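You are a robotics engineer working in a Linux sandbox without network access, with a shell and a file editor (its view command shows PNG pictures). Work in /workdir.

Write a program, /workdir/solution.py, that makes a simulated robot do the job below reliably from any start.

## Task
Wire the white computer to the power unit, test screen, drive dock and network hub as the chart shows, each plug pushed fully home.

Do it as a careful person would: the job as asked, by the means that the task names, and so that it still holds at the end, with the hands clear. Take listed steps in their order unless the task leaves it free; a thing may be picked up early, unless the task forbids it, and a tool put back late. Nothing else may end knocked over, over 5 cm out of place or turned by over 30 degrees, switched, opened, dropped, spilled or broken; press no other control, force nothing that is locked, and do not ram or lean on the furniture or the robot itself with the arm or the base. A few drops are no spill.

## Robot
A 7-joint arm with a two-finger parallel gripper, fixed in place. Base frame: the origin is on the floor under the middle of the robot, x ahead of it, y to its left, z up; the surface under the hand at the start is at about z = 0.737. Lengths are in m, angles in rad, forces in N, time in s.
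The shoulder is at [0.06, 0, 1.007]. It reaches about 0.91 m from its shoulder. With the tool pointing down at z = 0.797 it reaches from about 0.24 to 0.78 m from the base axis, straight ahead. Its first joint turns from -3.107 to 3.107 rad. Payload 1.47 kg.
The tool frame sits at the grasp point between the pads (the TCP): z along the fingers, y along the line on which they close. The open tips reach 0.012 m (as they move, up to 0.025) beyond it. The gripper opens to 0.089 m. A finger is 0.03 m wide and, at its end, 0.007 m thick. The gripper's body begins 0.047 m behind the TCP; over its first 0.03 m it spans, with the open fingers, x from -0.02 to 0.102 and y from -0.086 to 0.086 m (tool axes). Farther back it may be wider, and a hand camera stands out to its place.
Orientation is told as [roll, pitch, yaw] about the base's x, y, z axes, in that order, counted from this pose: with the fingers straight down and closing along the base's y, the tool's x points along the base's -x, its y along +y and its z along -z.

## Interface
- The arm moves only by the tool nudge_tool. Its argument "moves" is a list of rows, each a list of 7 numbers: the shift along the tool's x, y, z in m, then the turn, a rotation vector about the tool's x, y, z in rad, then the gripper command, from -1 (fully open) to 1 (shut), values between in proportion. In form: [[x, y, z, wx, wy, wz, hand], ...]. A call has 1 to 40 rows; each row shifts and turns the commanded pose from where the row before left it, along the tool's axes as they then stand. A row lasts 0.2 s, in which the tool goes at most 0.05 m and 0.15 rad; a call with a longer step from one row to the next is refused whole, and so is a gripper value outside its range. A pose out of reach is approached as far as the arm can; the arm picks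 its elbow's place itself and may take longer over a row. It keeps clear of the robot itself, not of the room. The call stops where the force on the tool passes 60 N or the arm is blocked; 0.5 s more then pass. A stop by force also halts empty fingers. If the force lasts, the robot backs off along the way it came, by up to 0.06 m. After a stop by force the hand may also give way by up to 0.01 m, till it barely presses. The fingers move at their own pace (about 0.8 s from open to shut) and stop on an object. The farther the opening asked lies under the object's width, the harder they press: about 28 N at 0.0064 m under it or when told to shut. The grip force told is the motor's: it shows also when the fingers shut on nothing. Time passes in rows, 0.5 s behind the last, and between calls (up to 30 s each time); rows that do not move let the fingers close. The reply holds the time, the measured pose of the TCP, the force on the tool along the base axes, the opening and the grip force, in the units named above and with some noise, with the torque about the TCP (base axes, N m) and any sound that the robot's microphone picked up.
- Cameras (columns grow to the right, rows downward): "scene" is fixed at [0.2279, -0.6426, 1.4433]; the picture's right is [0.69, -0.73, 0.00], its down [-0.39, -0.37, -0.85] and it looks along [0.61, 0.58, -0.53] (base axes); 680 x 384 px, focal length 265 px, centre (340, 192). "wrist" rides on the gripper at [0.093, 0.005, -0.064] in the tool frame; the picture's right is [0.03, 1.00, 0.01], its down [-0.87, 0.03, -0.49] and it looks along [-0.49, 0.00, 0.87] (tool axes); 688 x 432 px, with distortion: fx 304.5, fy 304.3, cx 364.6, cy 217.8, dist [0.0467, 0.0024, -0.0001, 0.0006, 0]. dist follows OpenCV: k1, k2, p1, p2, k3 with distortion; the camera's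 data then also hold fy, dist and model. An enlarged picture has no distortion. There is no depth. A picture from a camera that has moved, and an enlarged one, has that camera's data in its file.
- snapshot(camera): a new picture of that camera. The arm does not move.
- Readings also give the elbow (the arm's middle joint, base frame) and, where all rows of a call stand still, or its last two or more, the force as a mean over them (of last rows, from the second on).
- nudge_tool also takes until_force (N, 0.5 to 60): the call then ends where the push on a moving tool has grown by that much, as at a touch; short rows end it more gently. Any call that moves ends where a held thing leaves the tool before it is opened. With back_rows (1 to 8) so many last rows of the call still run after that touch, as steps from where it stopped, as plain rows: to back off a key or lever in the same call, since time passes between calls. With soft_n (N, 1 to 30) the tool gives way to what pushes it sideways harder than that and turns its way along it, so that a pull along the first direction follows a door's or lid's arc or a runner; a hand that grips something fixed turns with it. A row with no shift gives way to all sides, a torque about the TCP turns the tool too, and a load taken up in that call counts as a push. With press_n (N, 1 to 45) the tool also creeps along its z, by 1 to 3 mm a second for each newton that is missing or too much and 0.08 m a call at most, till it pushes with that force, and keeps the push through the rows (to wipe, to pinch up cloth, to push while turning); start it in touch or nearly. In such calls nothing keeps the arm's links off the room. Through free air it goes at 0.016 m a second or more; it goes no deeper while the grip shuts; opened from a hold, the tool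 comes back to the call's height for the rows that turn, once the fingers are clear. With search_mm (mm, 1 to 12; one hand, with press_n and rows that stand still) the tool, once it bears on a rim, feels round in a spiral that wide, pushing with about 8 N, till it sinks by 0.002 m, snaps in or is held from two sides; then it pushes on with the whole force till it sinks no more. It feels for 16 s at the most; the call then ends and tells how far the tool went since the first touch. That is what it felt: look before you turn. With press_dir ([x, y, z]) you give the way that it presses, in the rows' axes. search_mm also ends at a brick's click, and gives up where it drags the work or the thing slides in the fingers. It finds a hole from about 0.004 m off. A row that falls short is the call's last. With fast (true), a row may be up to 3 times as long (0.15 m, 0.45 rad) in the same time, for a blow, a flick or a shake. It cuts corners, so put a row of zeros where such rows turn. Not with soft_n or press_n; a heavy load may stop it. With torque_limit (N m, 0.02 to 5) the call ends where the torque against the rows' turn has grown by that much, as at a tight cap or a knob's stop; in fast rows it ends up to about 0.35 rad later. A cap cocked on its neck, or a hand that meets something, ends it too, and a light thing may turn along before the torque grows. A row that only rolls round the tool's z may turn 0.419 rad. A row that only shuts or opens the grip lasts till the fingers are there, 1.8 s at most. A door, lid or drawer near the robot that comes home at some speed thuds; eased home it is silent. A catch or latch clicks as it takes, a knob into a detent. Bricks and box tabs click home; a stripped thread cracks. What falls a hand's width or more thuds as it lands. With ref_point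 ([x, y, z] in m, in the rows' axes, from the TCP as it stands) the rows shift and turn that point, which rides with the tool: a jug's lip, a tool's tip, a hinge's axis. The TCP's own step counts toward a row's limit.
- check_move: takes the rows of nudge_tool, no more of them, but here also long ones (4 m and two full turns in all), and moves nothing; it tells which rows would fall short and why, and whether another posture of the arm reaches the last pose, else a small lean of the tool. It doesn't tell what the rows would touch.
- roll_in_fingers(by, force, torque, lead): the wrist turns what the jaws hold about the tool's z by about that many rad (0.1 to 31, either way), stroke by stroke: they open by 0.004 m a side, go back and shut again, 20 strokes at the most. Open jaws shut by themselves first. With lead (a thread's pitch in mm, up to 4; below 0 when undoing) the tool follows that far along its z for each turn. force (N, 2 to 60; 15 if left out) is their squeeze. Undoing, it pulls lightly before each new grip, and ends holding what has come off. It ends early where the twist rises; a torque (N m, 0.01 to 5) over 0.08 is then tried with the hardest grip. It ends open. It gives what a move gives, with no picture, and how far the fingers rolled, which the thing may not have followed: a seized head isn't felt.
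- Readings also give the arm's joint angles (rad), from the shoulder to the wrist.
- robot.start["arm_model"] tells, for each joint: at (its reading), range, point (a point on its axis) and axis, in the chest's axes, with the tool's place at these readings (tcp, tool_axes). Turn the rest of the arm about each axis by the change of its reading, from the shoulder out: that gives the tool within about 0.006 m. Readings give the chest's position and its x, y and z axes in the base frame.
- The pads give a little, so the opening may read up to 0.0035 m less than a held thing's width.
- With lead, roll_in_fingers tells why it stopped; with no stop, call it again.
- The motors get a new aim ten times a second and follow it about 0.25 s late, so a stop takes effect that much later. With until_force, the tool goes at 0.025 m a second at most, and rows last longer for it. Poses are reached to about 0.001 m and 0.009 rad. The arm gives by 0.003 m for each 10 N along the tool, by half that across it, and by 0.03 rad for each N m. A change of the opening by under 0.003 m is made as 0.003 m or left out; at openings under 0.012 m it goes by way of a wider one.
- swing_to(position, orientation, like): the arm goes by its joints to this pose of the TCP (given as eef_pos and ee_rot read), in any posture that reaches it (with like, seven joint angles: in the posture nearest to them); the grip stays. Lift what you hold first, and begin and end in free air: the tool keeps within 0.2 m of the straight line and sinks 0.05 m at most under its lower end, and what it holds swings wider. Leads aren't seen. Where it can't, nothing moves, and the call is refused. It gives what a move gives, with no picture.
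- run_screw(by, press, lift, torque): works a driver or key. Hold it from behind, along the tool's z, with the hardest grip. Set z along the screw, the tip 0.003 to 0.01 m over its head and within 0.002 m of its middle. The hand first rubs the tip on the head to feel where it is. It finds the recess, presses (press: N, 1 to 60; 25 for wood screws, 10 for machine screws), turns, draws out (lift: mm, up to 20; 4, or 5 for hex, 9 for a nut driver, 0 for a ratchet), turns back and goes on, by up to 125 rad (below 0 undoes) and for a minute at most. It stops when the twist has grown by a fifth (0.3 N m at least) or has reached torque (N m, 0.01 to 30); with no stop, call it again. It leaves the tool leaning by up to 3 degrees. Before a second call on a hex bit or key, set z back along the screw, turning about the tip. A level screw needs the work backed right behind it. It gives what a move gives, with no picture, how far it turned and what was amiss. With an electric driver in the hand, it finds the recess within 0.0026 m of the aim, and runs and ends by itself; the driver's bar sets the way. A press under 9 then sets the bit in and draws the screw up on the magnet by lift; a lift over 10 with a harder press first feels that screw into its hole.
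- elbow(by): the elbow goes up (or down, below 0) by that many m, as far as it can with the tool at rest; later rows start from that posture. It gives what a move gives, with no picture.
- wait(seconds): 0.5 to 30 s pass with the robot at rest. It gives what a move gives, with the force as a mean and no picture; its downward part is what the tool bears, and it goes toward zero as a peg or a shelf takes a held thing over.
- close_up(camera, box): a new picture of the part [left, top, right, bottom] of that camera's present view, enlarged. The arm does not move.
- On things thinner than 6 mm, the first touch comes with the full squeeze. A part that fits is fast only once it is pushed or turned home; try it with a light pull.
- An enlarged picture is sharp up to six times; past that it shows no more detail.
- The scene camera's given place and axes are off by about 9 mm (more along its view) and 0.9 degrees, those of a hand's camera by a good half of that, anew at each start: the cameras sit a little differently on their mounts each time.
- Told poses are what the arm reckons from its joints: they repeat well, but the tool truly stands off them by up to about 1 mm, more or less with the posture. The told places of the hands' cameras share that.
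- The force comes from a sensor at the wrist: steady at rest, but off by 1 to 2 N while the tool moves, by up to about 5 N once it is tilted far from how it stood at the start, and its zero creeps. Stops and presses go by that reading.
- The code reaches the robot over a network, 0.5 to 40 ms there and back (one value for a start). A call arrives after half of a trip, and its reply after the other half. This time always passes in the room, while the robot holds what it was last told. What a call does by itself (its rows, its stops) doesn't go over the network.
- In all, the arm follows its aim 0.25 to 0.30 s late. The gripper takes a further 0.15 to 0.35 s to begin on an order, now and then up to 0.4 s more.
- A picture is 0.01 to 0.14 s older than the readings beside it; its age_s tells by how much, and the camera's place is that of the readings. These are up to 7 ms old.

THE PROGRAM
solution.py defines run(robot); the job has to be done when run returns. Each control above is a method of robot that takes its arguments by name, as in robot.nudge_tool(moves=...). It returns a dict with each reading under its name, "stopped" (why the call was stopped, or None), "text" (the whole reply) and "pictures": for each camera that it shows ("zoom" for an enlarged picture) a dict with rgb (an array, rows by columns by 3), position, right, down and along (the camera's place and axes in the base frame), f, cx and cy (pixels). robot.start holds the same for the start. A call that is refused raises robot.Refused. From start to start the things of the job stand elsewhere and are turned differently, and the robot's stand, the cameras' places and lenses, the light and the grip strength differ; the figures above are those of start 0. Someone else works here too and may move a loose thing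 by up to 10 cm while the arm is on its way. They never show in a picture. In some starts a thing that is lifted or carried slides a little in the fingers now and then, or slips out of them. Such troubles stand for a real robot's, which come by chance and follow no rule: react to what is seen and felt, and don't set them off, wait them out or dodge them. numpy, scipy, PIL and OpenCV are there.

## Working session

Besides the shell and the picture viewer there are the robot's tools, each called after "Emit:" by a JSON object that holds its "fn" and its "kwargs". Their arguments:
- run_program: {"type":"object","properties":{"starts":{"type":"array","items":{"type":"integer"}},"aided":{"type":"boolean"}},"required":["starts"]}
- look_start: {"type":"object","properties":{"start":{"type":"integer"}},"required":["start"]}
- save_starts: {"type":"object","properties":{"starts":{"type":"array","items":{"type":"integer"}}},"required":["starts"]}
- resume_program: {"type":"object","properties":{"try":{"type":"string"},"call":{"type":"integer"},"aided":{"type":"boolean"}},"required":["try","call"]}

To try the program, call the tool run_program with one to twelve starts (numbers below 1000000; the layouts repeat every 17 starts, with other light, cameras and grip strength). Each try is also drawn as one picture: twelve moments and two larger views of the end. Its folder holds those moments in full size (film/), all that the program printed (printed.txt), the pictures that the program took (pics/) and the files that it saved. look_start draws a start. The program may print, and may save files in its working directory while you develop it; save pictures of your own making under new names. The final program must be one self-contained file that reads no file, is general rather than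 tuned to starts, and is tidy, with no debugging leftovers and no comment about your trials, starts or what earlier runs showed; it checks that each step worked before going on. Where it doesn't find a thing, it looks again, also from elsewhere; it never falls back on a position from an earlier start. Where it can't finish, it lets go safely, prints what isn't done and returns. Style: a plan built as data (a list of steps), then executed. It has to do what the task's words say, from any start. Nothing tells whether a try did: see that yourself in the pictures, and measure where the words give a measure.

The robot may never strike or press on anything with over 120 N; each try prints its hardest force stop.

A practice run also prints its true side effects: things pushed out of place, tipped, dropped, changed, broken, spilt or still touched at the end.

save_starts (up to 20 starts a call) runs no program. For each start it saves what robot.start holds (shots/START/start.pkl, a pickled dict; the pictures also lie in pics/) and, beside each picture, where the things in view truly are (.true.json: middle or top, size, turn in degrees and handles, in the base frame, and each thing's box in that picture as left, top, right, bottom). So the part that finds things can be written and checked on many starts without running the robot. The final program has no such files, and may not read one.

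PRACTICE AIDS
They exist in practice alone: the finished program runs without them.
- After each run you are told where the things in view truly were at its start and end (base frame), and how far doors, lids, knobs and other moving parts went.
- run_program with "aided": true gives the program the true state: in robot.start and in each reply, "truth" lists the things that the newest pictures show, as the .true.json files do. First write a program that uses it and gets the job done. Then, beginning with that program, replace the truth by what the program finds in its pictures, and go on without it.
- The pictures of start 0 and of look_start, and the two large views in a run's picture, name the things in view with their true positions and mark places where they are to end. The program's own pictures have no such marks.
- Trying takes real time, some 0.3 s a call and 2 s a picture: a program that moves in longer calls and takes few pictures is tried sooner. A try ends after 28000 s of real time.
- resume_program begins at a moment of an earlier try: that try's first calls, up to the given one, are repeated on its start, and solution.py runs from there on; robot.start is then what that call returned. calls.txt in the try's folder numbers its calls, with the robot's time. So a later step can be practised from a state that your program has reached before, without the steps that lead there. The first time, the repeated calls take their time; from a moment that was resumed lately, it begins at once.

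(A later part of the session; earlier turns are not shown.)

View /workdir/view/w0.png

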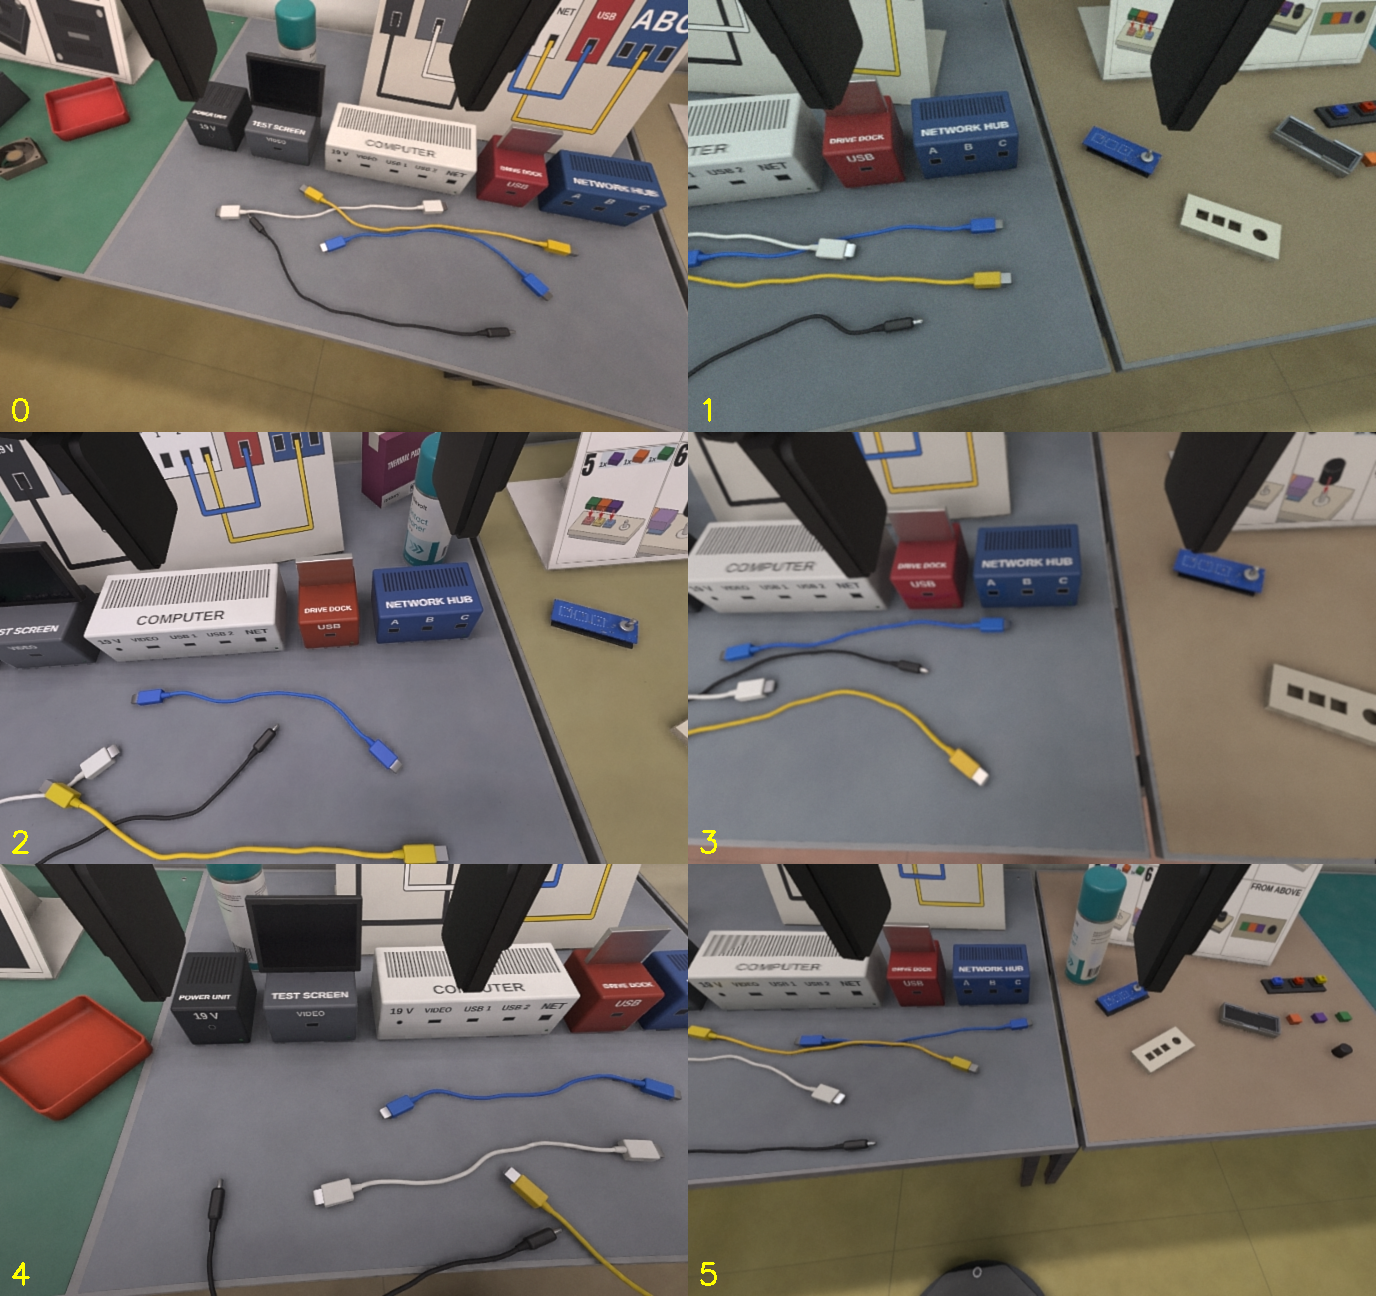

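View /workdir/view/w1.png

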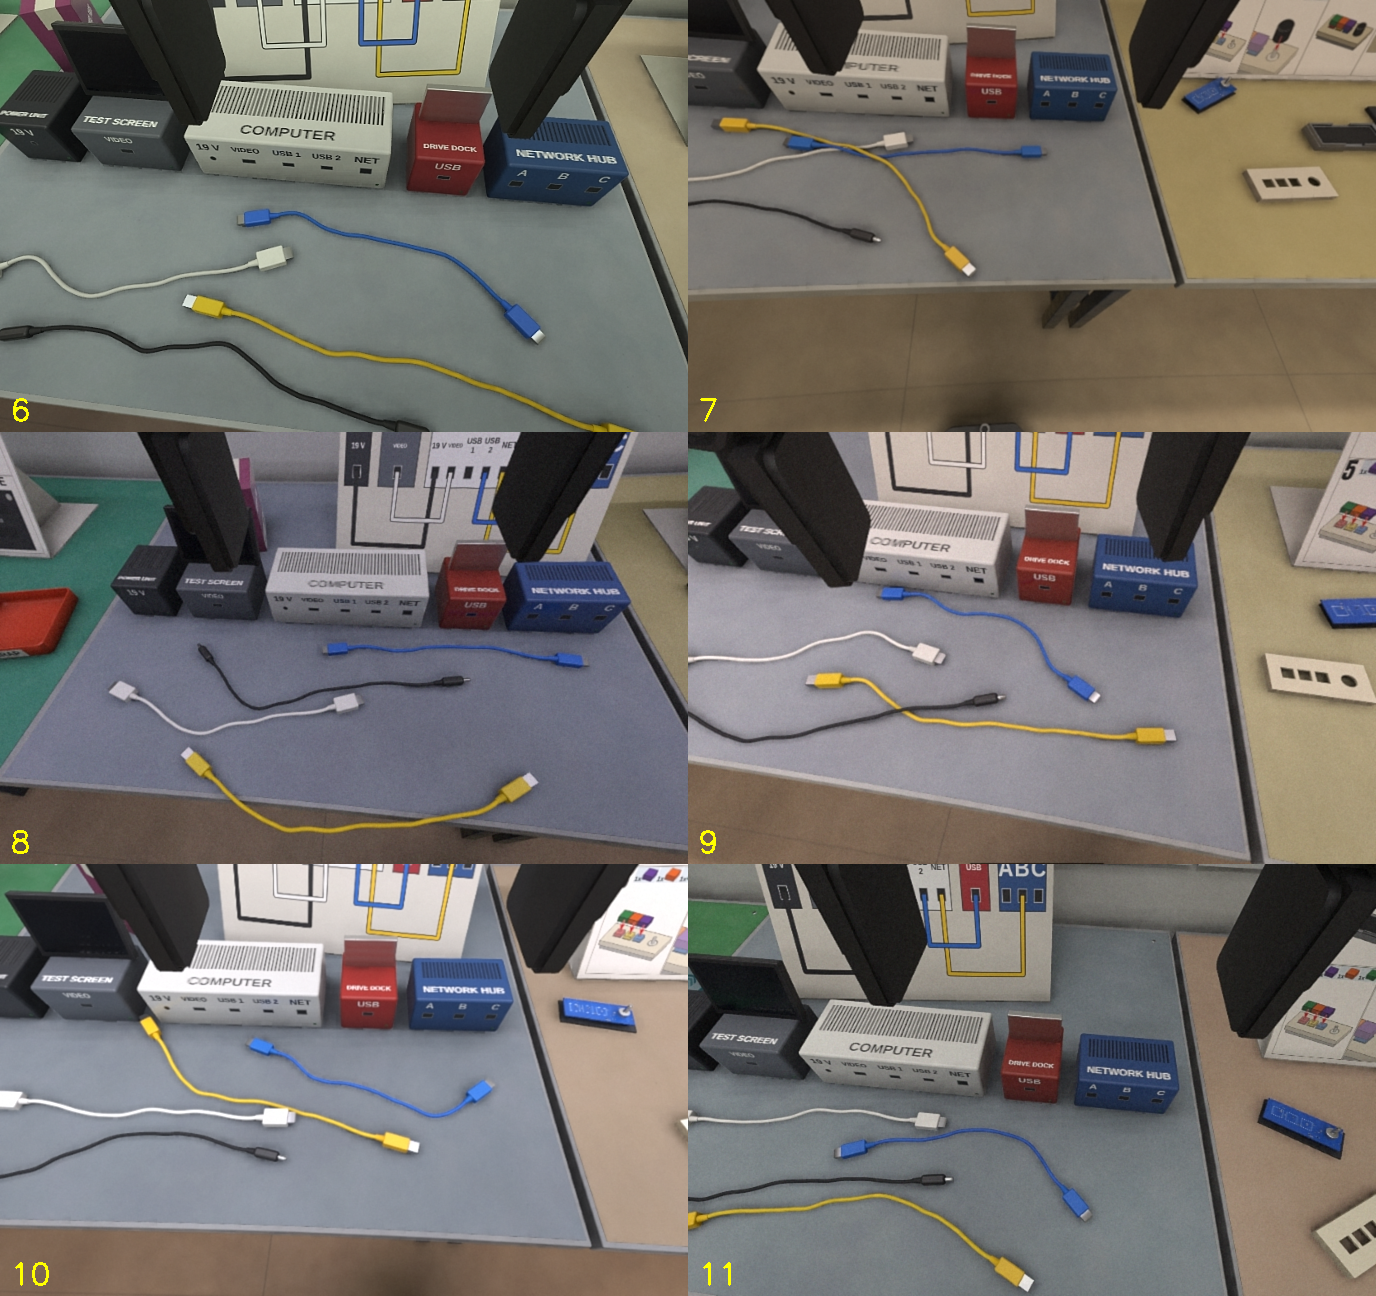

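View /workdir/view/w2.png

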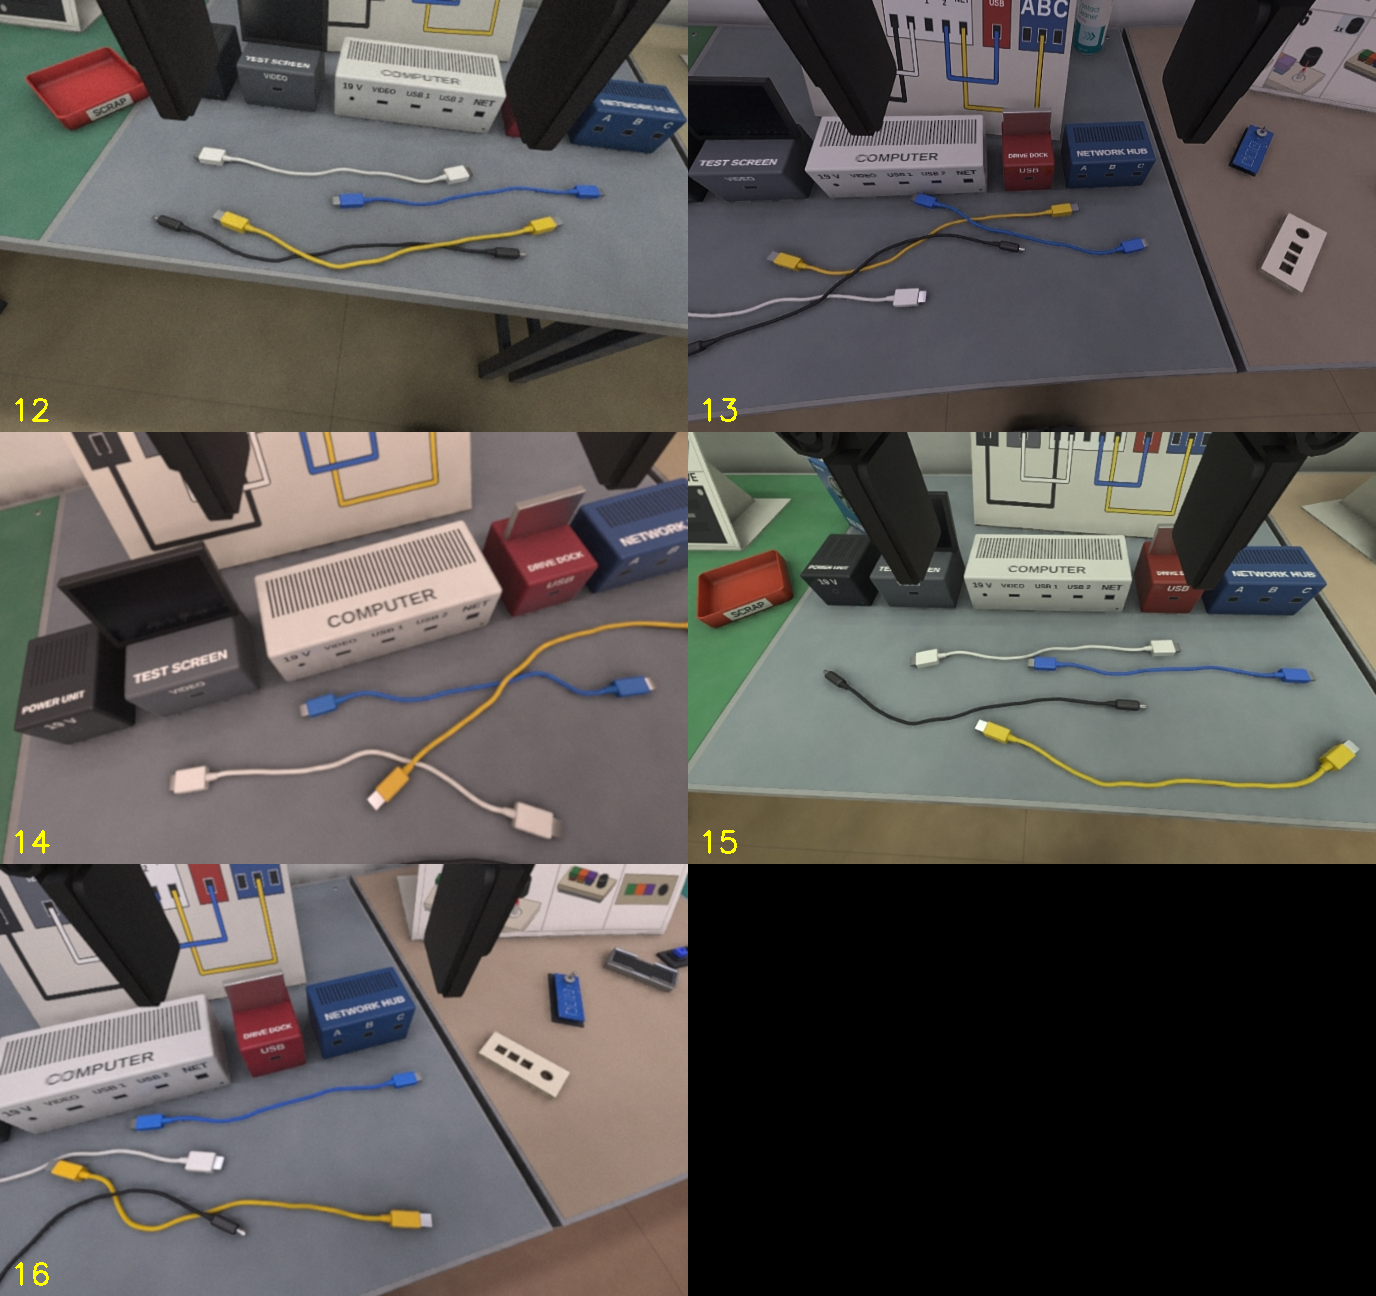

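```bash
cd /workdir && cat > /tmp/a.py <<'E'
import pickle, numpy as np, json
from scipy.spatial.transform import Rotation as R
np.set_printoptions(precision=3,suppress=True,linewidth=200)
R0=np.diag([-1,1,-1.])
for s in range(17):
    d=pickle.load(open(f'shots/{s}/start.pkl','rb'))
    p=d['pictures']['wrist']
    Rt=R.from_euler('xyz',d['ee_rot']).as_matrix()@R0
    print(s,Rt.T@(p['position']-d['eef_pos']),Rt.T@p['along'],Rt.T@p['right'],p['f'],p['cx'],p['cy'],p['dist'],p['rgb'].shape, d['pictures']['scene']['f'])
for s in range(17):
    T={}
    for c in ('wrist','scene'):
        for t in json.load(open(f'shots/{s}/pics/000_{c}.true.json'))['things']:
            T[(t['name'],tuple(t['centre']))]=t
    print('--',s, set(k[0] for k in T if 'plug' not in k[0] and 'lead' not in k[0]))
    for k in sorted(T):
        t=T[k]
        if 'plug' in t['name']: print('  ',t['name'][:6],t['centre'],t['size'],t.get('yaw'),t.get('tilt'),t['foot_top_z'])
E
python3 /tmp/a.py
```

```text
0 [ 0.093  0.006 -0.062] [-0.488  0.004  0.873] [0.028 1.    0.012] 304.5 364.6 217.8 [ 0.047  0.002 -0.     0.001  0.   ] (432, 688, 3) 264.7
1 [ 0.091 -0.004 -0.057] [-0.482 -0.016  0.876] [0.037 0.999 0.039] 349.8 356.4 203.0 [ 0.079 -0.034 -0.001  0.     0.   ] (432, 688, 3) 230.9
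2 [ 0.087 -0.001 -0.057] [-0.514  0.016  0.857] [-0.073  0.995 -0.062] 338.6 356.1 227.5 [ 0.026  0.002 -0.    -0.     0.   ] (432, 688, 3) 283.1
3 [ 0.084 -0.002 -0.058] [-0.485  0.043  0.873] [-0.026  0.998 -0.064] 336.3 361.1 219.6 [ 0.057 -0.03  -0.    -0.     0.   ] (432, 688, 3) 229.0
4 [ 0.096  0.003 -0.063] [-0.512 -0.051  0.857] [-0.065  0.998  0.021] 330.5 333.9 210.5 [ 0.035  0.004  0.001 -0.002  0.   ] (432, 688, 3) 206.4
5 [ 0.092 -0.006 -0.056] [-0.483 -0.031  0.875] [0.061 0.996 0.07 ] 301.0 338.5 214.9 [ 0.074 -0.03   0.001  0.001  0.   ] (432, 688, 3) 267.7
6 [ 0.085  0.001 -0.059] [-0.513  0.034  0.858] [ 0.051  0.999 -0.009] 347.3 353.4 217.4 [ 0.017 -0.01  -0.001  0.     0.   ] (432, 688, 3) 269.6
7 [ 0.09  -0.002 -0.057] [-0.487 -0.047  0.872] [0.045 0.996 0.079] 327.4 356.9 216.5 [ 0.06  -0.008 -0.001  0.002  0.   ] (432, 688, 3) 210.0
8 [ 0.093  0.005 -0.059] [-0.556  0.056  0.829] [ 0.022  0.998 -0.052] 317.2 357.1 203.0 [ 0.055 -0.008  0.003  0.001  0.   ] (432, 688, 3) 251.7
9 [ 0.088 -0.005 -0.062] [-0.521 -0.021  0.853] [-0.077  0.997 -0.023] 353.4 344.7 221.2 [ 0.041 -0.006 -0.     0.001  0.   ] (432, 688, 3) 223.1
10 [ 0.084  0.003 -0.057] [-0.521  0.008  0.854] [ 0.009  1.    -0.004] 356.8 340.8 229.0 [ 0.053 -0.016 -0.001  0.001  0.   ] (432, 688, 3) 276.3
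11 [ 0.083 -0.004 -0.056] [-0.55   0.06   0.833] [0.117 0.993 0.006] 358.0 337.9 213.9 [ 0.023 -0.015 -0.    -0.     0.   ] (432, 688, 3) 267.4
12 [ 0.087  0.002 -0.059] [-0.552 -0.026  0.833] [0.056 0.996 0.068] 346.8 334.0 213.6 [ 0.013 -0.009  0.001  0.001  0.   ] (432, 688, 3) 234.5
13 [ 0.084  0.005 -0.058] [-0.504 -0.021  0.863] [0.015 0.999 0.033] 329.3 344.4 220.5 [ 0.078 -0.011  0.002 -0.001  0.   ] (432, 688, 3) 255.1
14 [ 0.09   0.006 -0.061] [-0.459  0.058  0.887] [-0.026  0.997 -0.079] 370.5 324.9 224.2 [ 0.012 -0.006  0.    -0.002  0.   ] (432, 688, 3) 232.2
15 [ 0.092 -0.004 -0.061] [-0.565  0.055  0.823] [ 0.056  0.998 -0.029] 291.6 336.9 219.3 [ 0.036 -0.013 -0.001 -0.001  0.   ] (432, 688, 3) 301.9
16 [ 0.088 -0.005 -0.063] [-0.489 -0.005  0.872] [-0.042  0.999 -0.017] 308.2 354.9 213.9 [ 0.04  -0.025 -0.001  0.001  0.   ] (432, 688, 3) 302.6
-- 0 set()
   black  [0.443, 0.024, 0.743] [0.012, 0.012, 0.05] -175.0 90 [0.737, 0.749]
   black  [0.589, 0.364, 0.743] [0.012, 0.012, 0.05] -45.0 90 [0.737, 0.749]
   blue p [0.511, -0.046, 0.742] [0.017, 0.01, 0.049] 127.0 90 [0.737, 0.747]
   blue p [0.562, 0.239, 0.742] [0.017, 0.01, 0.049] 23.0 90 [0.737, 0.747]
   white  [0.61, 0.409, 0.742] [0.021, 0.011, 0.049] 4.0 90 [0.737, 0.748]
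   white  [0.634, 0.081, 0.742] [0.021, 0.011, 0.049] -175.0 90 [0.737, 0.748]
   yellow [0.569, -0.096, 0.743] [0.015, 0.013, 0.053] 165.0 90 [0.737, 0.75]
   yellow [0.649, 0.278, 0.744] [0.015, 0.013, 0.053] -32.0 89 [0.737, 0.751]
-- 1 {'cream top shell', 'rib rest', 'blue circuit board'}
   black  [0.359, 0.437, 0.742] [0.012, 0.012, 0.05] -4.0 90 [0.736, 0.748]
   black  [0.451, 0.072, 0.742] [0.012, 0.012, 0.05] -168.0 90 [0.736, 0.748]
   blue p [0.513, 0.31, 0.741] [0.017, 0.01, 0.049] 13.0 90 [0.736, 0.746]
   blue p [0.574, -0.002, 0.741] [0.017, 0.01, 0.049] -172.0 90 [0.736, 0.746]
   white  [0.519, 0.487, 0.741] [0.021, 0.011, 0.049] 24.0 90 [0.736, 0.747]
   white  [0.532, 0.162, 0.744] [0.021, 0.011, 0.049] 178.0 90 [0.736, 0.751]
   yellow [0.469, 0.37, 0.742] [0.015, 0.013, 0.053] 35.0 90 [0.736, 0.749]
   yellow [0.504, -0.016, 0.742] [0.015, 0.013, 0.053] -174.0 90 [0.736, 0.749]
-- 2 {'contact cleaner can'}
   black  [0.485, 0.158, 0.741] [0.012, 0.012, 0.05] -133.0 90 [0.735, 0.747]
   blue p [0.458, 0.023, 0.74] [0.017, 0.01, 0.049] 131.0 90 [0.735, 0.745]
   blue p [0.554, 0.307, 0.74] [0.017, 0.01, 0.049] 2.0 90 [0.735, 0.745]
   white  [0.478, 0.352, 0.741] [0.021, 0.011, 0.049] -142.0 90 [0.735, 0.746]
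   white  [0.545, 0.605, 0.741] [0.021, 0.011, 0.049] -70.0 90 [0.735, 0.746]
   yellow [0.363, 0.0, 0.742] [0.015, 0.013, 0.053] 178.0 90 [0.735, 0.748]
   yellow [0.447, 0.377, 0.748] [0.015, 0.013, 0.053] -29.0 93 [0.739, 0.757]
-- 3 {'cream top shell', 'rib rest', 'blue circuit board'}
   black  [0.465, 0.441, 0.742] [0.012, 0.012, 0.05] 52.0 90 [0.736, 0.748]
   black  [0.552, 0.08, 0.742] [0.012, 0.012, 0.05] 164.0 90 [0.736, 0.748]
   blue p [0.587, 0.299, 0.741] [0.017, 0.01, 0.049] 10.0 90 [0.736, 0.746]
   blue p [0.604, -0.018, 0.741] [0.017, 0.01, 0.049] 176.0 90 [0.736, 0.746]
   white  [0.496, 0.59, 0.741] [0.021, 0.011, 0.049] 13.0 90 [0.736, 0.747]
   white  [0.535, 0.265, 0.742] [0.021, 0.011, 0.049] -172.0 87 [0.735, 0.748]
   yellow [0.438, 0.007, 0.742] [0.015, 0.013, 0.053] 141.0 90 [0.736, 0.749]
   yellow [0.464, 0.363, 0.742] [0.015, 0.013, 0.053] 30.0 90 [0.736, 0.749]
-- 4 {'scrap tray', 'contact cleaner can'}
   black  [0.367, 0.125, 0.737] [0.012, 0.012, 0.05] -163.0 90 [0.731, 0.743]
   black  [0.417, 0.43, 0.737] [0.012, 0.012, 0.05] -91.0 90 [0.731, 0.743]
   blue p [0.514, 0.235, 0.736] [0.017, 0.01, 0.049] 24.0 90 [0.731, 0.741]
   blue p [0.52, -0.073, 0.736] [0.017, 0.01, 0.049] 152.0 90 [0.731, 0.741]
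   white  [0.42, 0.312, 0.737] [0.021, 0.011, 0.049] 10.0 90 [0.731, 0.742]
   white  [0.447, -0.012, 0.737] [0.021, 0.011, 0.049] 175.0 90 [0.731, 0.742]
   yellow [0.381, -0.205, 0.738] [0.015, 0.013, 0.053] -128.0 90 [0.731, 0.744]
   yellow [0.411, 0.121, 0.738] [0.015, 0.013, 0.053] -52.0 90 [0.731, 0.744]
-- 5 set()
   black  [0.391, 0.152, 0.745] [0.012, 0.012, 0.05] -170.0 90 [0.739, 0.751]
   blue p [0.546, 0.268, 0.744] [0.017, 0.01, 0.049] 9.0 90 [0.739, 0.749]
   blue p [0.62, -0.042, 0.744] [0.017, 0.01, 0.049] -163.0 90 [0.739, 0.749]
   white  [0.46, 0.215, 0.745] [0.021, 0.011, 0.049] 164.0 90 [0.739, 0.75]
   white  [0.495, 0.537, 0.745] [0.021, 0.011, 0.049] 8.0 90 [0.739, 0.75]
   yellow [0.528, 0.038, 0.746] [0.015, 0.013, 0.053] 163.0 90 [0.739, 0.752]
   yellow [0.54, 0.424, 0.746] [0.015, 0.013, 0.053] -7.0 90 [0.739, 0.752]
-- 6 {'wiring chart'}
   black  [0.367, 0.026, 0.738] [0.012, 0.012, 0.05] 169.0 90 [0.732, 0.744]
   black  [0.426, 0.412, 0.738] [0.012, 0.012, 0.05] 11.0 90 [0.732, 0.744]
   blue p [0.469, -0.088, 0.737] [0.017, 0.01, 0.049] 130.0 90 [0.732, 0.742]
   blue p [0.571, 0.197, 0.737] [0.017, 0.01, 0.049] 13.0 90 [0.732, 0.742]
   white  [0.486, 0.482, 0.738] [0.021, 0.011, 0.049] 30.0 90 [0.732, 0.743]
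   white  [0.52, 0.173, 0.738] [0.021, 0.011, 0.049] -160.0 90 [0.732, 0.743]
   yellow [0.373, -0.154, 0.739] [0.015, 0.013, 0.053] 166.0 90 [0.732, 0.745]
   yellow [0.463, 0.229, 0.739] [0.015, 0.013, 0.053] -11.0 90 [0.732, 0.745]
-- 7 set()
   black  [0.406, 0.561, 0.753] [0.012, 0.012, 0.05] 32.0 90 [0.747, 0.759]
   black  [0.455, 0.181, 0.753] [0.012, 0.012, 0.05] 168.0 90 [0.747, 0.759]
   blue p [0.586, 0.295, 0.753] [0.017, 0.01, 0.049] -2.0 87 [0.746, 0.759]
   blue p [0.611, -0.022, 0.752] [0.017, 0.01, 0.049] -173.0 90 [0.747, 0.757]
   white  [0.494, 0.485, 0.752] [0.021, 0.011, 0.049] 20.0 90 [0.747, 0.758]
   white  [0.606, 0.176, 0.752] [0.021, 0.011, 0.049] -160.0 90 [0.747, 0.758]
   yellow [0.431, 0.062, 0.753] [0.015, 0.013, 0.053] 140.0 90 [0.747, 0.76]
   yellow [0.606, 0.387, 0.753] [0.015, 0.013, 0.053] 5.0 90 [0.747, 0.76]
-- 8 set()
   black  [0.53, 0.089, 0.753] [0.012, 0.012, 0.05] -174.0 90 [0.747, 0.759]
   black  [0.581, 0.447, 0.753] [0.012, 0.012, 0.05] -49.0 90 [0.747, 0.759]
   blue p [0.562, -0.071, 0.752] [0.017, 0.01, 0.049] 169.0 90 [0.747, 0.757]
   blue p [0.588, 0.246, 0.752] [0.017, 0.01, 0.049] 6.0 90 [0.747, 0.757]
   white  [0.497, 0.235, 0.753] [0.021, 0.011, 0.049] -165.0 90 [0.747, 0.758]
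   white  [0.518, 0.547, 0.753] [0.021, 0.011, 0.049] -24.0 90 [0.747, 0.758]
   yellow [0.392, 0.048, 0.754] [0.015, 0.013, 0.053] -151.0 90 [0.747, 0.76]
   yellow [0.417, 0.415, 0.754] [0.015, 0.013, 0.053] -38.0 90 [0.747, 0.76]
-- 9 set()
   black  [0.471, 0.006, 0.748] [0.012, 0.012, 0.05] -175.0 89 [0.742, 0.755]
   black  [0.506, 0.393, 0.748] [0.012, 0.012, 0.05] -23.0 90 [0.742, 0.754]
   blue p [0.477, -0.108, 0.747] [0.017, 0.01, 0.049] 135.0 90 [0.742, 0.752]
   blue p [0.647, 0.136, 0.747] [0.017, 0.01, 0.049] -7.0 90 [0.742, 0.752]
   white  [0.542, 0.081, 0.748] [0.021, 0.011, 0.049] 154.0 90 [0.742, 0.753]
   white  [0.561, 0.396, 0.748] [0.021, 0.011, 0.049] 2.0 90 [0.742, 0.753]
   yellow [0.412, -0.176, 0.749] [0.015, 0.013, 0.053] 176.0 90 [0.742, 0.755]
   yellow [0.514, 0.197, 0.749] [0.015, 0.013, 0.053] -4.0 90 [0.742, 0.755]
-- 10 set()
   black  [0.415, 0.22, 0.739] [0.012, 0.012, 0.05] 167.0 90 [0.733, 0.745]
   blue p [0.499, -0.041, 0.738] [0.017, 0.01, 0.049] -143.0 90 [0.733, 0.743]
   blue p [0.566, 0.246, 0.738] [0.017, 0.01, 0.049] -23.0 90 [0.733, 0.743]
   white  [0.461, 0.215, 0.738] [0.021, 0.011, 0.049] 180.0 90 [0.733, 0.744]
   white  [0.484, 0.544, 0.738] [0.021, 0.011, 0.049] -3.0 90 [0.733, 0.744]
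   yellow [0.43, 0.067, 0.739] [0.015, 0.013, 0.053] 164.0 90 [0.733, 0.746]
   yellow [0.598, 0.406, 0.739] [0.015, 0.013, 0.053] -52.0 90 [0.733, 0.746]
-- 11 set()
   black  [0.403, 0.479, 0.751] [0.012, 0.012, 0.05] 9.0 90 [0.745, 0.757]
   black  [0.464, 0.084, 0.751] [0.012, 0.012, 0.05] -171.0 90 [0.745, 0.757]
   blue p [0.457, -0.088, 0.75] [0.017, 0.01, 0.049] 135.0 90 [0.745, 0.755]
   blue p [0.492, 0.194, 0.75] [0.017, 0.01, 0.049] 23.0 90 [0.745, 0.755]
   white  [0.508, 0.439, 0.75] [0.021, 0.011, 0.049] 3.0 90 [0.745, 0.756]
   white  [0.54, 0.113, 0.75] [0.021, 0.011, 0.049] -179.0 90 [0.745, 0.756]
   yellow [0.376, -0.025, 0.751] [0.015, 0.013, 0.053] 155.0 90 [0.745, 0.758]
   yellow [0.384, 0.35, 0.751] [0.015, 0.013, 0.053] 21.0 90 [0.745, 0.758]
-- 12 set()
   black  [0.396, 0.097, 0.743] [0.012, 0.012, 0.05] 179.0 90 [0.737, 0.749]
   black  [0.402, 0.489, 0.743] [0.012, 0.012, 0.05] -17.0 90 [0.737, 0.749]
   blue p [0.456, 0.282, 0.742] [0.017, 0.01, 0.049] 9.0 90 [0.737, 0.747]
   blue p [0.5, -0.033, 0.742] [0.017, 0.01, 0.049] -176.0 90 [0.737, 0.747]
   white  [0.511, 0.47, 0.743] [0.021, 0.011, 0.049] -4.0 90 [0.737, 0.748]
   white  [0.512, 0.144, 0.743] [0.021, 0.011, 0.049] -160.0 90 [0.737, 0.748]
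   yellow [0.41, 0.419, 0.744] [0.015, 0.013, 0.053] -19.0 89 [0.737, 0.751]
   yellow [0.438, 0.044, 0.744] [0.015, 0.013, 0.053] -161.0 90 [0.737, 0.75]
-- 13 set()
   black  [0.333, 0.462, 0.747] [0.012, 0.012, 0.05] 23.0 90 [0.741, 0.753]
   black  [0.463, 0.108, 0.747] [0.012, 0.012, 0.05] 168.0 90 [0.741, 0.754]
   blue p [0.468, -0.069, 0.746] [0.017, 0.01, 0.049] -166.0 90 [0.741, 0.751]
   blue p [0.537, 0.237, 0.747] [0.017, 0.01, 0.049] -18.0 87 [0.741, 0.753]
   white  [0.376, 0.566, 0.747] [0.021, 0.011, 0.049] 3.0 90 [0.741, 0.752]
   white  [0.39, 0.237, 0.747] [0.021, 0.011, 0.049] -177.0 90 [0.741, 0.752]
   yellow [0.438, 0.397, 0.748] [0.015, 0.013, 0.053] -17.0 90 [0.741, 0.755]
   yellow [0.525, 0.029, 0.748] [0.015, 0.013, 0.053] -170.0 90 [0.741, 0.754]
-- 14 {'wiring chart'}
   black  [0.182, 0.569, 0.752] [0.012, 0.012, 0.05] 13.0 90 [0.746, 0.758]
   black  [0.269, 0.194, 0.752] [0.012, 0.012, 0.05] 176.0 90 [0.746, 0.758]
   blue p [0.428, 0.435, 0.751] [0.017, 0.01, 0.049] 15.0 90 [0.746, 0.756]
   blue p [0.433, 0.126, 0.751] [0.017, 0.01, 0.049] -174.0 90 [0.746, 0.756]
   white  [0.317, 0.247, 0.751] [0.021, 0.011, 0.049] 161.0 90 [0.746, 0.757]
   white  [0.358, 0.562, 0.751] [0.021, 0.011, 0.049] 7.0 90 [0.746, 0.757]
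   yellow [0.348, 0.368, 0.752] [0.015, 0.013, 0.053] 41.0 90 [0.746, 0.759]
   yellow [0.494, 0.024, 0.752] [0.015, 0.013, 0.053] 171.0 90 [0.746, 0.759]
-- 15 set()
   black  [0.507, 0.03, 0.75] [0.012, 0.012, 0.05] 177.0 90 [0.744, 0.756]
   black  [0.529, 0.415, 0.75] [0.012, 0.012, 0.05] -29.0 90 [0.744, 0.756]
   blue p [0.557, -0.185, 0.749] [0.017, 0.01, 0.049] 179.0 90 [0.744, 0.754]
   blue p [0.563, 0.134, 0.749] [0.017, 0.01, 0.049] -1.0 90 [0.744, 0.754]
   white  [0.566, 0.299, 0.749] [0.021, 0.011, 0.049] 15.0 90 [0.744, 0.755]
   white  [0.594, -0.028, 0.749] [0.021, 0.011, 0.049] -176.0 90 [0.744, 0.755]
   yellow [0.457, -0.188, 0.75] [0.015, 0.013, 0.053] -147.0 90 [0.744, 0.757]
   yellow [0.466, 0.189, 0.75] [0.015, 0.013, 0.053] -18.0 90 [0.744, 0.757]
-- 16 {'cream top shell'}
   black  [0.28, 0.494, 0.741] [0.012, 0.012, 0.05] 59.0 90 [0.735, 0.747]
   black  [0.439, 0.194, 0.742] [0.012, 0.012, 0.05] 156.0 89 [0.735, 0.748]
   blue p [0.556, 0.299, 0.74] [0.017, 0.01, 0.049] 5.0 90 [0.735, 0.745]
   blue p [0.602, -0.016, 0.74] [0.017, 0.01, 0.049] -169.0 90 [0.735, 0.745]
   white  [0.48, 0.554, 0.741] [0.021, 0.011, 0.049] 12.0 90 [0.735, 0.746]
   white  [0.505, 0.23, 0.741] [0.021, 0.011, 0.049] 173.0 90 [0.735, 0.746]
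   yellow [0.437, 0.006, 0.742] [0.015, 0.013, 0.053] 175.0 90 [0.735, 0.748]
   yellow [0.501, 0.374, 0.742] [0.015, 0.013, 0.053] -16.0 90 [0.735, 0.749]
```

```bash
cd /workdir && cat > solution.py <<'E'
import numpy as np, cv2, pickle, time
from scipy.spatial.transform import Rotation as Rot
R0=np.diag([-1,1,-1.])
class A:
    def __init__(s,robot):
        s.r=robot; s.last=robot.start
    def pose(s):
        return np.array(s.last['eef_pos']), Rot.from_euler('xyz',s.last['ee_rot']).as_matrix()@R0
    def go(s,p,R,g=-1,**k):
        p0,Rc=s.pose()
        rv=Rot.from_matrix(Rc.T@R).as_rotvec()
        d=np.array(p)-p0
        n=int(max(1,np.ceil(np.linalg.norm(d)/0.04),np.ceil(np.linalg.norm(rv)/0.14)))
        rows=[]
        for i in range(n):
            rows.append([*(Rc.T@d/n),*(rv/n),g]); Rc=Rc@Rot.from_rotvec(rv/n).as_matrix()
        t=time.time()
        s.last=s.r.nudge_tool(moves=np.array(rows).tolist(),**k)
        print('go',p,n,time.time()-t,s.last['text'],list(s.last['pictures']))
def ori(yaw,pitch=0): return Rot.from_euler('xyz',[0,pitch,yaw]).as_matrix()@R0
def run(robot):
    a=A(robot)
    yaw=0.2
    a.go([0.55,0.15,1.02],ori(yaw,-0.5))
    r=robot.snapshot(camera='wrist'); print(r['text'])
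    r=robot.close_up(camera='wrist',box=[172,108,516,324]); print(r['text'],{k:(v.shape if k=='rgb' else v) for k,v in r['pictures']['zoom'].items()})
    a.go([0.62,0.17,0.80],ori(yaw,0),g=0.6)
    r=robot.snapshot(camera='wrist')
    r=robot.close_up(camera='wrist',box=[172,216,516,432])
    for p in ([0.589,0.364],[0.61,0.409],[0.649,0.278],[0.562,0.239],[0.634,0.081]):
        a.go([p[0],p[1],0.84],ori(yaw,0))
        r=robot.snapshot(camera='wrist')
        r=robot.close_up(camera='wrist',box=[278,164,450,272])
E
```

```text
(no output)
```

Emit:
{"fn": "run_program", "kwargs": {"starts": [0], "aided": true}}

```text
start 0: the program ran to its end; ended at 13 s after 21 calls; force stops 0; side effects: none; picture: runs/002_start0/film.png
truly, at the start (base frame, m): black lead middle [0.476, 0.214, 0.74]; black plug middle [0.589, 0.364, 0.743], turned -45.0 degrees; black plug middle [0.443, 0.024, 0.743], turned -175.0 degrees; yellow lead middle [0.597, 0.097, 0.74]; yellow plug middle [0.649, 0.278, 0.744], turned -32.0 degrees; yellow plug middle [0.569, -0.096, 0.743], turned 165.0 degrees; white lead middle [0.621, 0.245, 0.74]; white plug middle [0.61, 0.409, 0.742], turned 4.0 degrees; white plug middle [0.634, 0.081, 0.742], turned -175.0 degrees; blue lead middle [0.577, 0.085, 0.74]; blue plug middle [0.562, 0.239, 0.742], turned 23.0 degrees; blue plug middle [0.511, -0.046, 0.742], turned 127.0 degrees
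truly, at the end (base frame, m): black lead middle [0.476, 0.214, 0.74]; black plug middle [0.443, 0.024, 0.743], turned -175.0 degrees; yellow lead middle [0.597, 0.097, 0.74]; yellow plug middle [0.649, 0.278, 0.744], turned -32.0 degrees; yellow plug middle [0.569, -0.096, 0.743], turned 165.0 degrees; white lead middle [0.621, 0.245, 0.74]; white plug middle [0.61, 0.409, 0.742], turned 4.0 degrees; white plug middle [0.634, 0.081, 0.742], turned -175.0 degrees; blue lead middle [0.577, 0.085, 0.74]; blue plug middle [0.562, 0.239, 0.742], turned 23.0 degrees; blue plug middle [0.511, -0.046, 0.742], turned 127.0 degrees; wiring chart middle [0.889, -0.041, 0.878], turned -103.0 degrees; contact cleaner can middle [0.885, 0.315, 0.825], turned 4.0 degrees
]
chest axes: [[1.0, 0.0, 0.0], [0.0, 1.0, 0.0], [0.0, 0.0, 1.0]] []
go [0.589, 0.364, 0.84] 5 0.9586119651794434 time_s: 6.0
eef_pos: [0.5901, 0.3638, 0.8408]
ee_rot: [-0.002, -0.002, 0.201]
contact_force: [-0.3, 0.1, -0.7]
wrist_torque: [-0.02, -0.06, 0.0]
grip_width: 0.0889
grasp_force: 0.1
joint angles: [0.574, 0.716, 0.038, 1.384, -0.031, 1.04, -2.724]
elbow: [0.2542, 0.128, 1.194]
joints allow a turn about the tool's z of: [6.283, -0.524]
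chest position: [-0.0, -0.0, 1.0071]
chest axes: [[1.0, 0.0, 0.0], [0.0, 1.0, 0.0], [0.0, 0.0, 1.0]] []
go [0.61, 0.409, 0.84] 2 0.6980466842651367 time_s: 7.8
eef_pos: [0.6099, 0.4096, 0.8391]
ee_rot: [-0.002, -0.002, 0.201]
contact_force: [-0.6, 0.0, 0.0]
wrist_torque: [-0.01, -0.1, -0.01]
grip_width: 0.0889
grasp_force: 0.0
joint angles: [0.614, 0.909, 0.049, 1.056, -0.044, 1.176, -2.683]
elbow: [0.2742, 0.154, 1.1461]
joints allow a turn about the tool's z of: [6.109, -0.524]
chest position: [-0.0, -0.0, 1.0071]
chest axes: [[1.0, 0.0, 0.0], [0.0, 1.0, 0.0], [0.0, 0.0, 1.0]] []
go [0.649, 0.278, 0.84] 4 0.575941801071167 time_s: 9.2
eef_pos: [0.6477, 0.2781, 0.8395]
ee_rot: [0.006, 0.005, 0.203]
contact_force: [-0.4, -0.3, 0.1]
wrist_torque: [0.06, -0.05, -0.01]
grip_width: 0.0889
grasp_force: 0.0
joint angles: [0.435, 0.75, 0.007, 1.33, 0.003, 1.065, -2.906]
elbow: [0.2758, 0.0999, 1.1861]
joints allow a turn about the tool's z of: [6.283, -0.175]
chest position: [-0.0, -0.0, 1.0071]
chest axes: [[1.0, 0.0, 0.0], [0.0, 1.0, -0.0001], [0.0, 0.0001, 1.0]] []
go [0.562, 0.239, 0.84] 3 0.543889045715332 time_s: 10.5
eef_pos: [0.5628, 0.239, 0.8409]
ee_rot: [-0.002, -0.001, 0.201]
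contact_force: [-0.2, 0.0, -0.2]
wrist_torque: [-0.01, -0.04, -0.01]
grip_width: 0.0889
grasp_force: 0.2
joint angles: [0.426, 0.429, 0.021, 1.848, -0.014, 0.862, -2.889]
elbow: [0.214, 0.0709, 1.2509]
joints allow a turn about the tool's z of: [6.283, -0.175]
chest position: [-0.0001, -0.0, 1.0071]
chest axes: [[1.0, 0.0, 0.0], [0.0, 1.0, 0.0], [0.0, 0.0, 1.0]] []
go [0.634, 0.081, 0.84] 5 0.937760591506958 time_s: 12.9
eef_pos: [0.6329, 0.0813, 0.8386]
ee_rot: [-0.003, 0.0, 0.197]
contact_force: [-0.3, 0.3, -0.2]
wrist_torque: [-0.03, -0.05, -0.01]
grip_width: 0.0889
grasp_force: 0.0
joint angles: [-0.145, 0.525, 0.335, 1.74, -0.215, 0.911, -3.06]
elbow: [0.2498, -0.01, 1.236]
joints allow a turn about the tool's z of: [6.283, -0.349]
chest position: [-0.0, -0.0, 1.0071]
chest axes: [[1.0, 0.0, 0.0], [0.0, 1.0, 0.0], [0.0, 0.0, 1.0]] []
```

```bash
cd /workdir && ls runs/002_start0 runs/002_start0/pics; head -60 runs/002_start0/printed.txt; cat runs/002_start0/calls.txt | cut -c1-200 | head
```

```text
runs/002_start0:
calls.txt
film
film.png
pics
printed.txt
solution.py

runs/002_start0/pics:
000_scene.json
000_scene.png
000_wrist.json
000_wrist.png
002_wrist.json
002_wrist.png
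003_zoom.json
003_zoom.png
005_wrist.json
005_wrist.png
006_zoom.json
006_zoom.png
009_wrist.json
009_wrist.png
010_zoom.json
010_zoom.png
012_wrist.json
012_wrist.png
013_zoom.json
013_zoom.png
015_wrist.json
015_wrist.png
016_zoom.json
016_zoom.png
018_wrist.json
018_wrist.png
019_zoom.json
019_zoom.png
022_wrist.json
022_wrist.png
023_zoom.json
023_zoom.png
go [0.55, 0.15, 1.02] 5 0.8257472515106201 time_s: 1.7
eef_pos: [0.5497, 0.15, 1.0202]
ee_rot: [-0.002, -0.501, 0.2]
contact_force: [-0.2, 0.4, -0.5]
wrist_torque: [-0.03, -0.05, -0.03]
grip_width: 0.0889
grasp_force: 0.1
joint angles: [0.349, -0.204, -0.038, 2.297, -0.119, 0.553, -2.946]
elbow: [0.0531, -0.0049, 1.305]
joints allow a turn about the tool's z of: [6.283, -0.175]
chest position: [-0.0, -0.0, 1.0071]
chest axes: [[1.0, 0.0, 0.0], [0.0, 1.0, 0.0], [0.0, 0.0, 1.0]] []
taken
2.02 times; it has an f, cx and cy of its own {'position': array([0.439 , 0.1339, 1.0298]), 'right': array([-0.2172,  0.9758, -0.0252]), 'down': array([0.5123, 0.1359, 0.8479]), 'along': array([ 0.8309,  0.1712, -0.5294]), 'f': 613.9, 'cx': 384.0, 'cy': 220.0, 'age_s': 0.079, 'rgb': (433, 688, 3)}
go [0.62, 0.17, 0.8] 6 0.8211963176727295 time_s: 3.7
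eef_pos: [0.619, 0.1707, 0.7988]
ee_rot: [0.005, 0.002, 0.199]
contact_force: [-0.3, 0.2, -0.4]
wrist_torque: [-0.03, -0.05, -0.01]
grip_width: 0.0173
grasp_force: 0.0
joint angles: [0.302, 0.585, -0.009, 1.737, 0.014, 0.822, -3.054]
elbow: [0.2558, 0.0611, 1.2218]
joints allow a turn about the tool's z of: [6.283, -0.524]
chest position: [-0.0, -0.0, 1.0071]
chest axes: [[1.0, 0.0, 0.0], [0.0, 1.0, 0.0], [0.0, 0.0, 1.0]] []
go [0.589, 0.364, 0.84] 5 0.9586119651794434 time_s: 6.0
eef_pos: [0.5901, 0.3638, 0.8408]
ee_rot: [-0.002, -0.002, 0.201]
contact_force: [-0.3, 0.1, -0.7]
wrist_torque: [-0.02, -0.06, 0.0]
grip_width: 0.0889
grasp_force: 0.1
joint angles: [0.574, 0.716, 0.038, 1.384, -0.031, 1.04, -2.724]
elbow: [0.2542, 0.128, 1.194]
joints allow a turn about the tool's z of: [6.283, -0.524]
chest position: [-0.0, -0.0, 1.0071]
chest axes: [[1.0, 0.0, 0.0], [0.0, 1.0, 0.0], [0.0, 0.0, 1.0]] []
go [0.61, 0.409, 0.84] 2 0.6980466842651367 time_s: 7.8
eef_pos: [0.6099, 0.4096, 0.8391]
ee_rot: [-0.002, -0.002, 0.201]
contact_force: [-0.6, 0.0, 0.0]
wrist_torque: [-0.01, -0.1, -0.01]
grip_width: 0.0889
grasp_force: 0.0
joint angles: [0.614, 0.909, 0.049, 1.056, -0.044, 1.176, -2.683]
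elbow: [0.2742, 0.154, 1.1461]
joints allow a turn about the tool's z of: [6.109, -0.524]
chest position: [-0.0, -0.0, 1.0071]
chest axes: [[1.0, 0.0, 0.0], [0.0, 1.0, 0.0], [0.0, 0.0, 1.0]] []
go [0.649, 0.278, 0.84] 4 0.575941801071167 time_s: 9.2
eef_pos: [0.6477, 0.2781, 0.8395]
ee_rot: [0.006, 0.005, 0.203]
contact_force: [-0.4, -0.3, 0.1]
wrist_torque: [0.06, -0.05, -0.01]
grip_width: 0.0889
grasp_force: 0.0
joint angles: [0.435, 0.75, 0.007, 1.33, 0.003, 1.065, -2.906]
elbow: [0.2758, 0.0999, 1.1861]
joints allow a turn about the tool's z of: [6.283, -0.175]
1 1.7 s nudge_tool
2 1.7 s snapshot
3 1.8 s close_up
4 3.7 s nudge_tool
5 3.7 s snapshot
6 3.7 s close_up
7 6.0 s nudge_tool
8 6.0 s snapshot
9 6.1 s close_up
10 7.8 s nudge_tool
```

View /workdir/runs/002_start0/film.png

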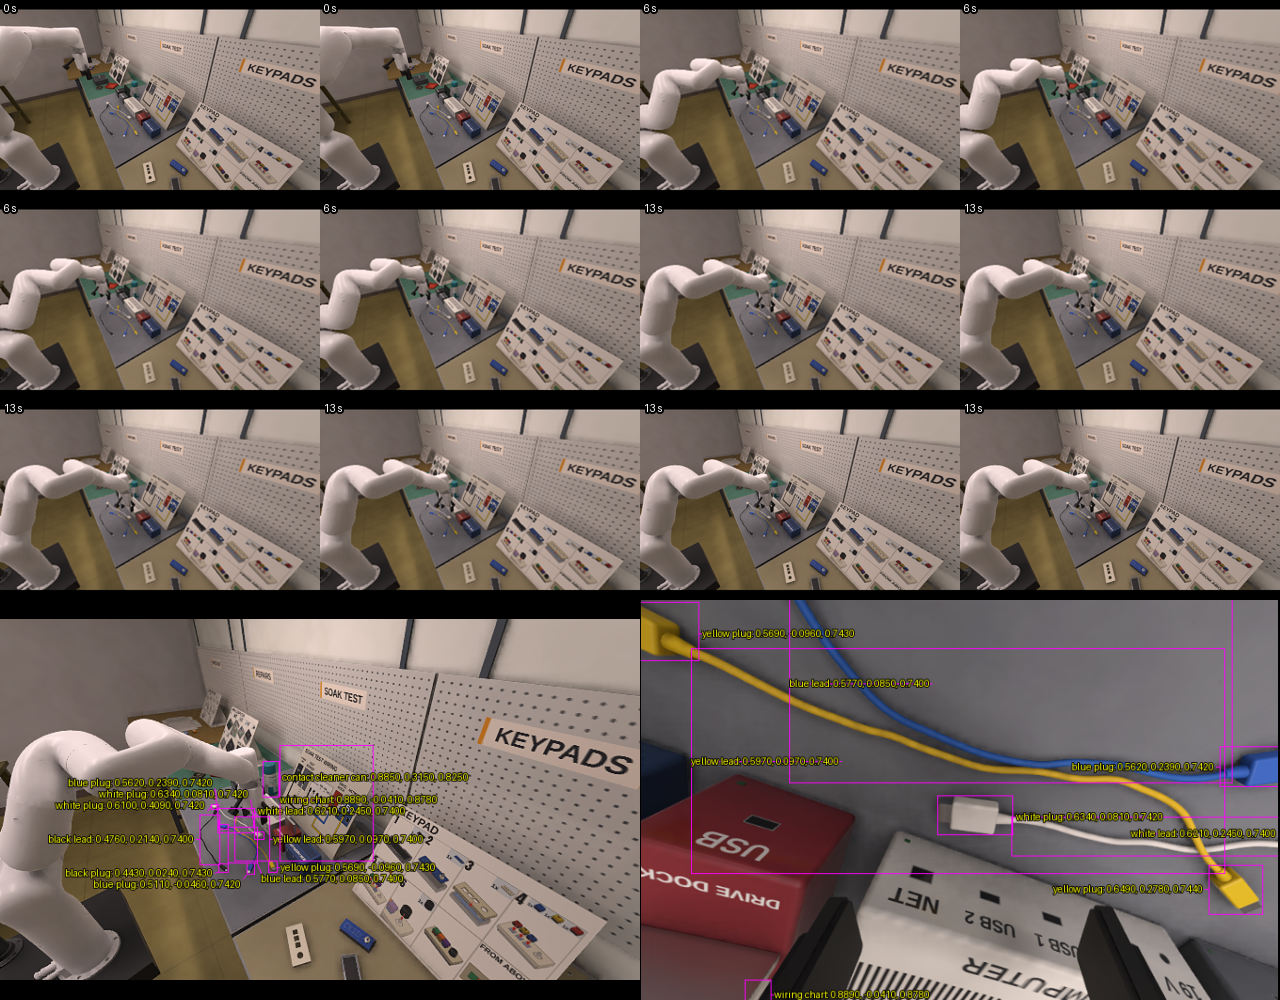

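```bash
cd /workdir && mkdir -p tools && cat > tools/mont.py <<'E'
import sys, cv2, numpy as np, os
def mont(ims, cols, out, names=None, w=None):
    if w: ims=[cv2.resize(i,(w,int(i.shape[0]*w/i.shape[1])),interpolation=cv2.INTER_AREA) for i in ims]
    H=max(i.shape[0] for i in ims); W=max(i.shape[1] for i in ims)
    rows=(len(ims)+cols-1)//cols
    g=np.zeros((rows*H,cols*W,3),np.uint8)
    for k,i in enumerate(ims):
        if i.ndim==2: i=cv2.cvtColor(i,cv2.COLOR_GRAY2BGR)
        i=np.ascontiguousarray(i)
        if names: cv2.putText(i,str(names[k]),(4,i.shape[0]-6),0,0.5,(0,255,255),1)
        g[k//cols*H:k//cols*H+i.shape[0],k%cols*W:k%cols*W+i.shape[1]]=i
    cv2.imwrite(out,g)
if __name__=='__main__':
    cols=int(sys.argv[1]); w=int(sys.argv[2]); fs=sys.argv[3:]
    mont([cv2.imread(f)[::-1,::-1] if 'scene' not in f and 'film' not in f else cv2.imread(f) for f in fs],cols,'/workdir/view/m.png',[f.split('/')[-3][-8:]+' '+os.path.basename(f)[:-4] if f.count('/')>1 else f for f in fs],w or None)
E
P=runs/002_start0/pics; python3 tools/mont.py 2 0 $P/002_wrist.png $P/003_zoom.png $P/005_wrist.png $P/006_zoom.png $P/009_wrist.png $P/010_zoom.png $P/013_zoom.png $P/016_zoom.png
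```

```text
(no output)
```

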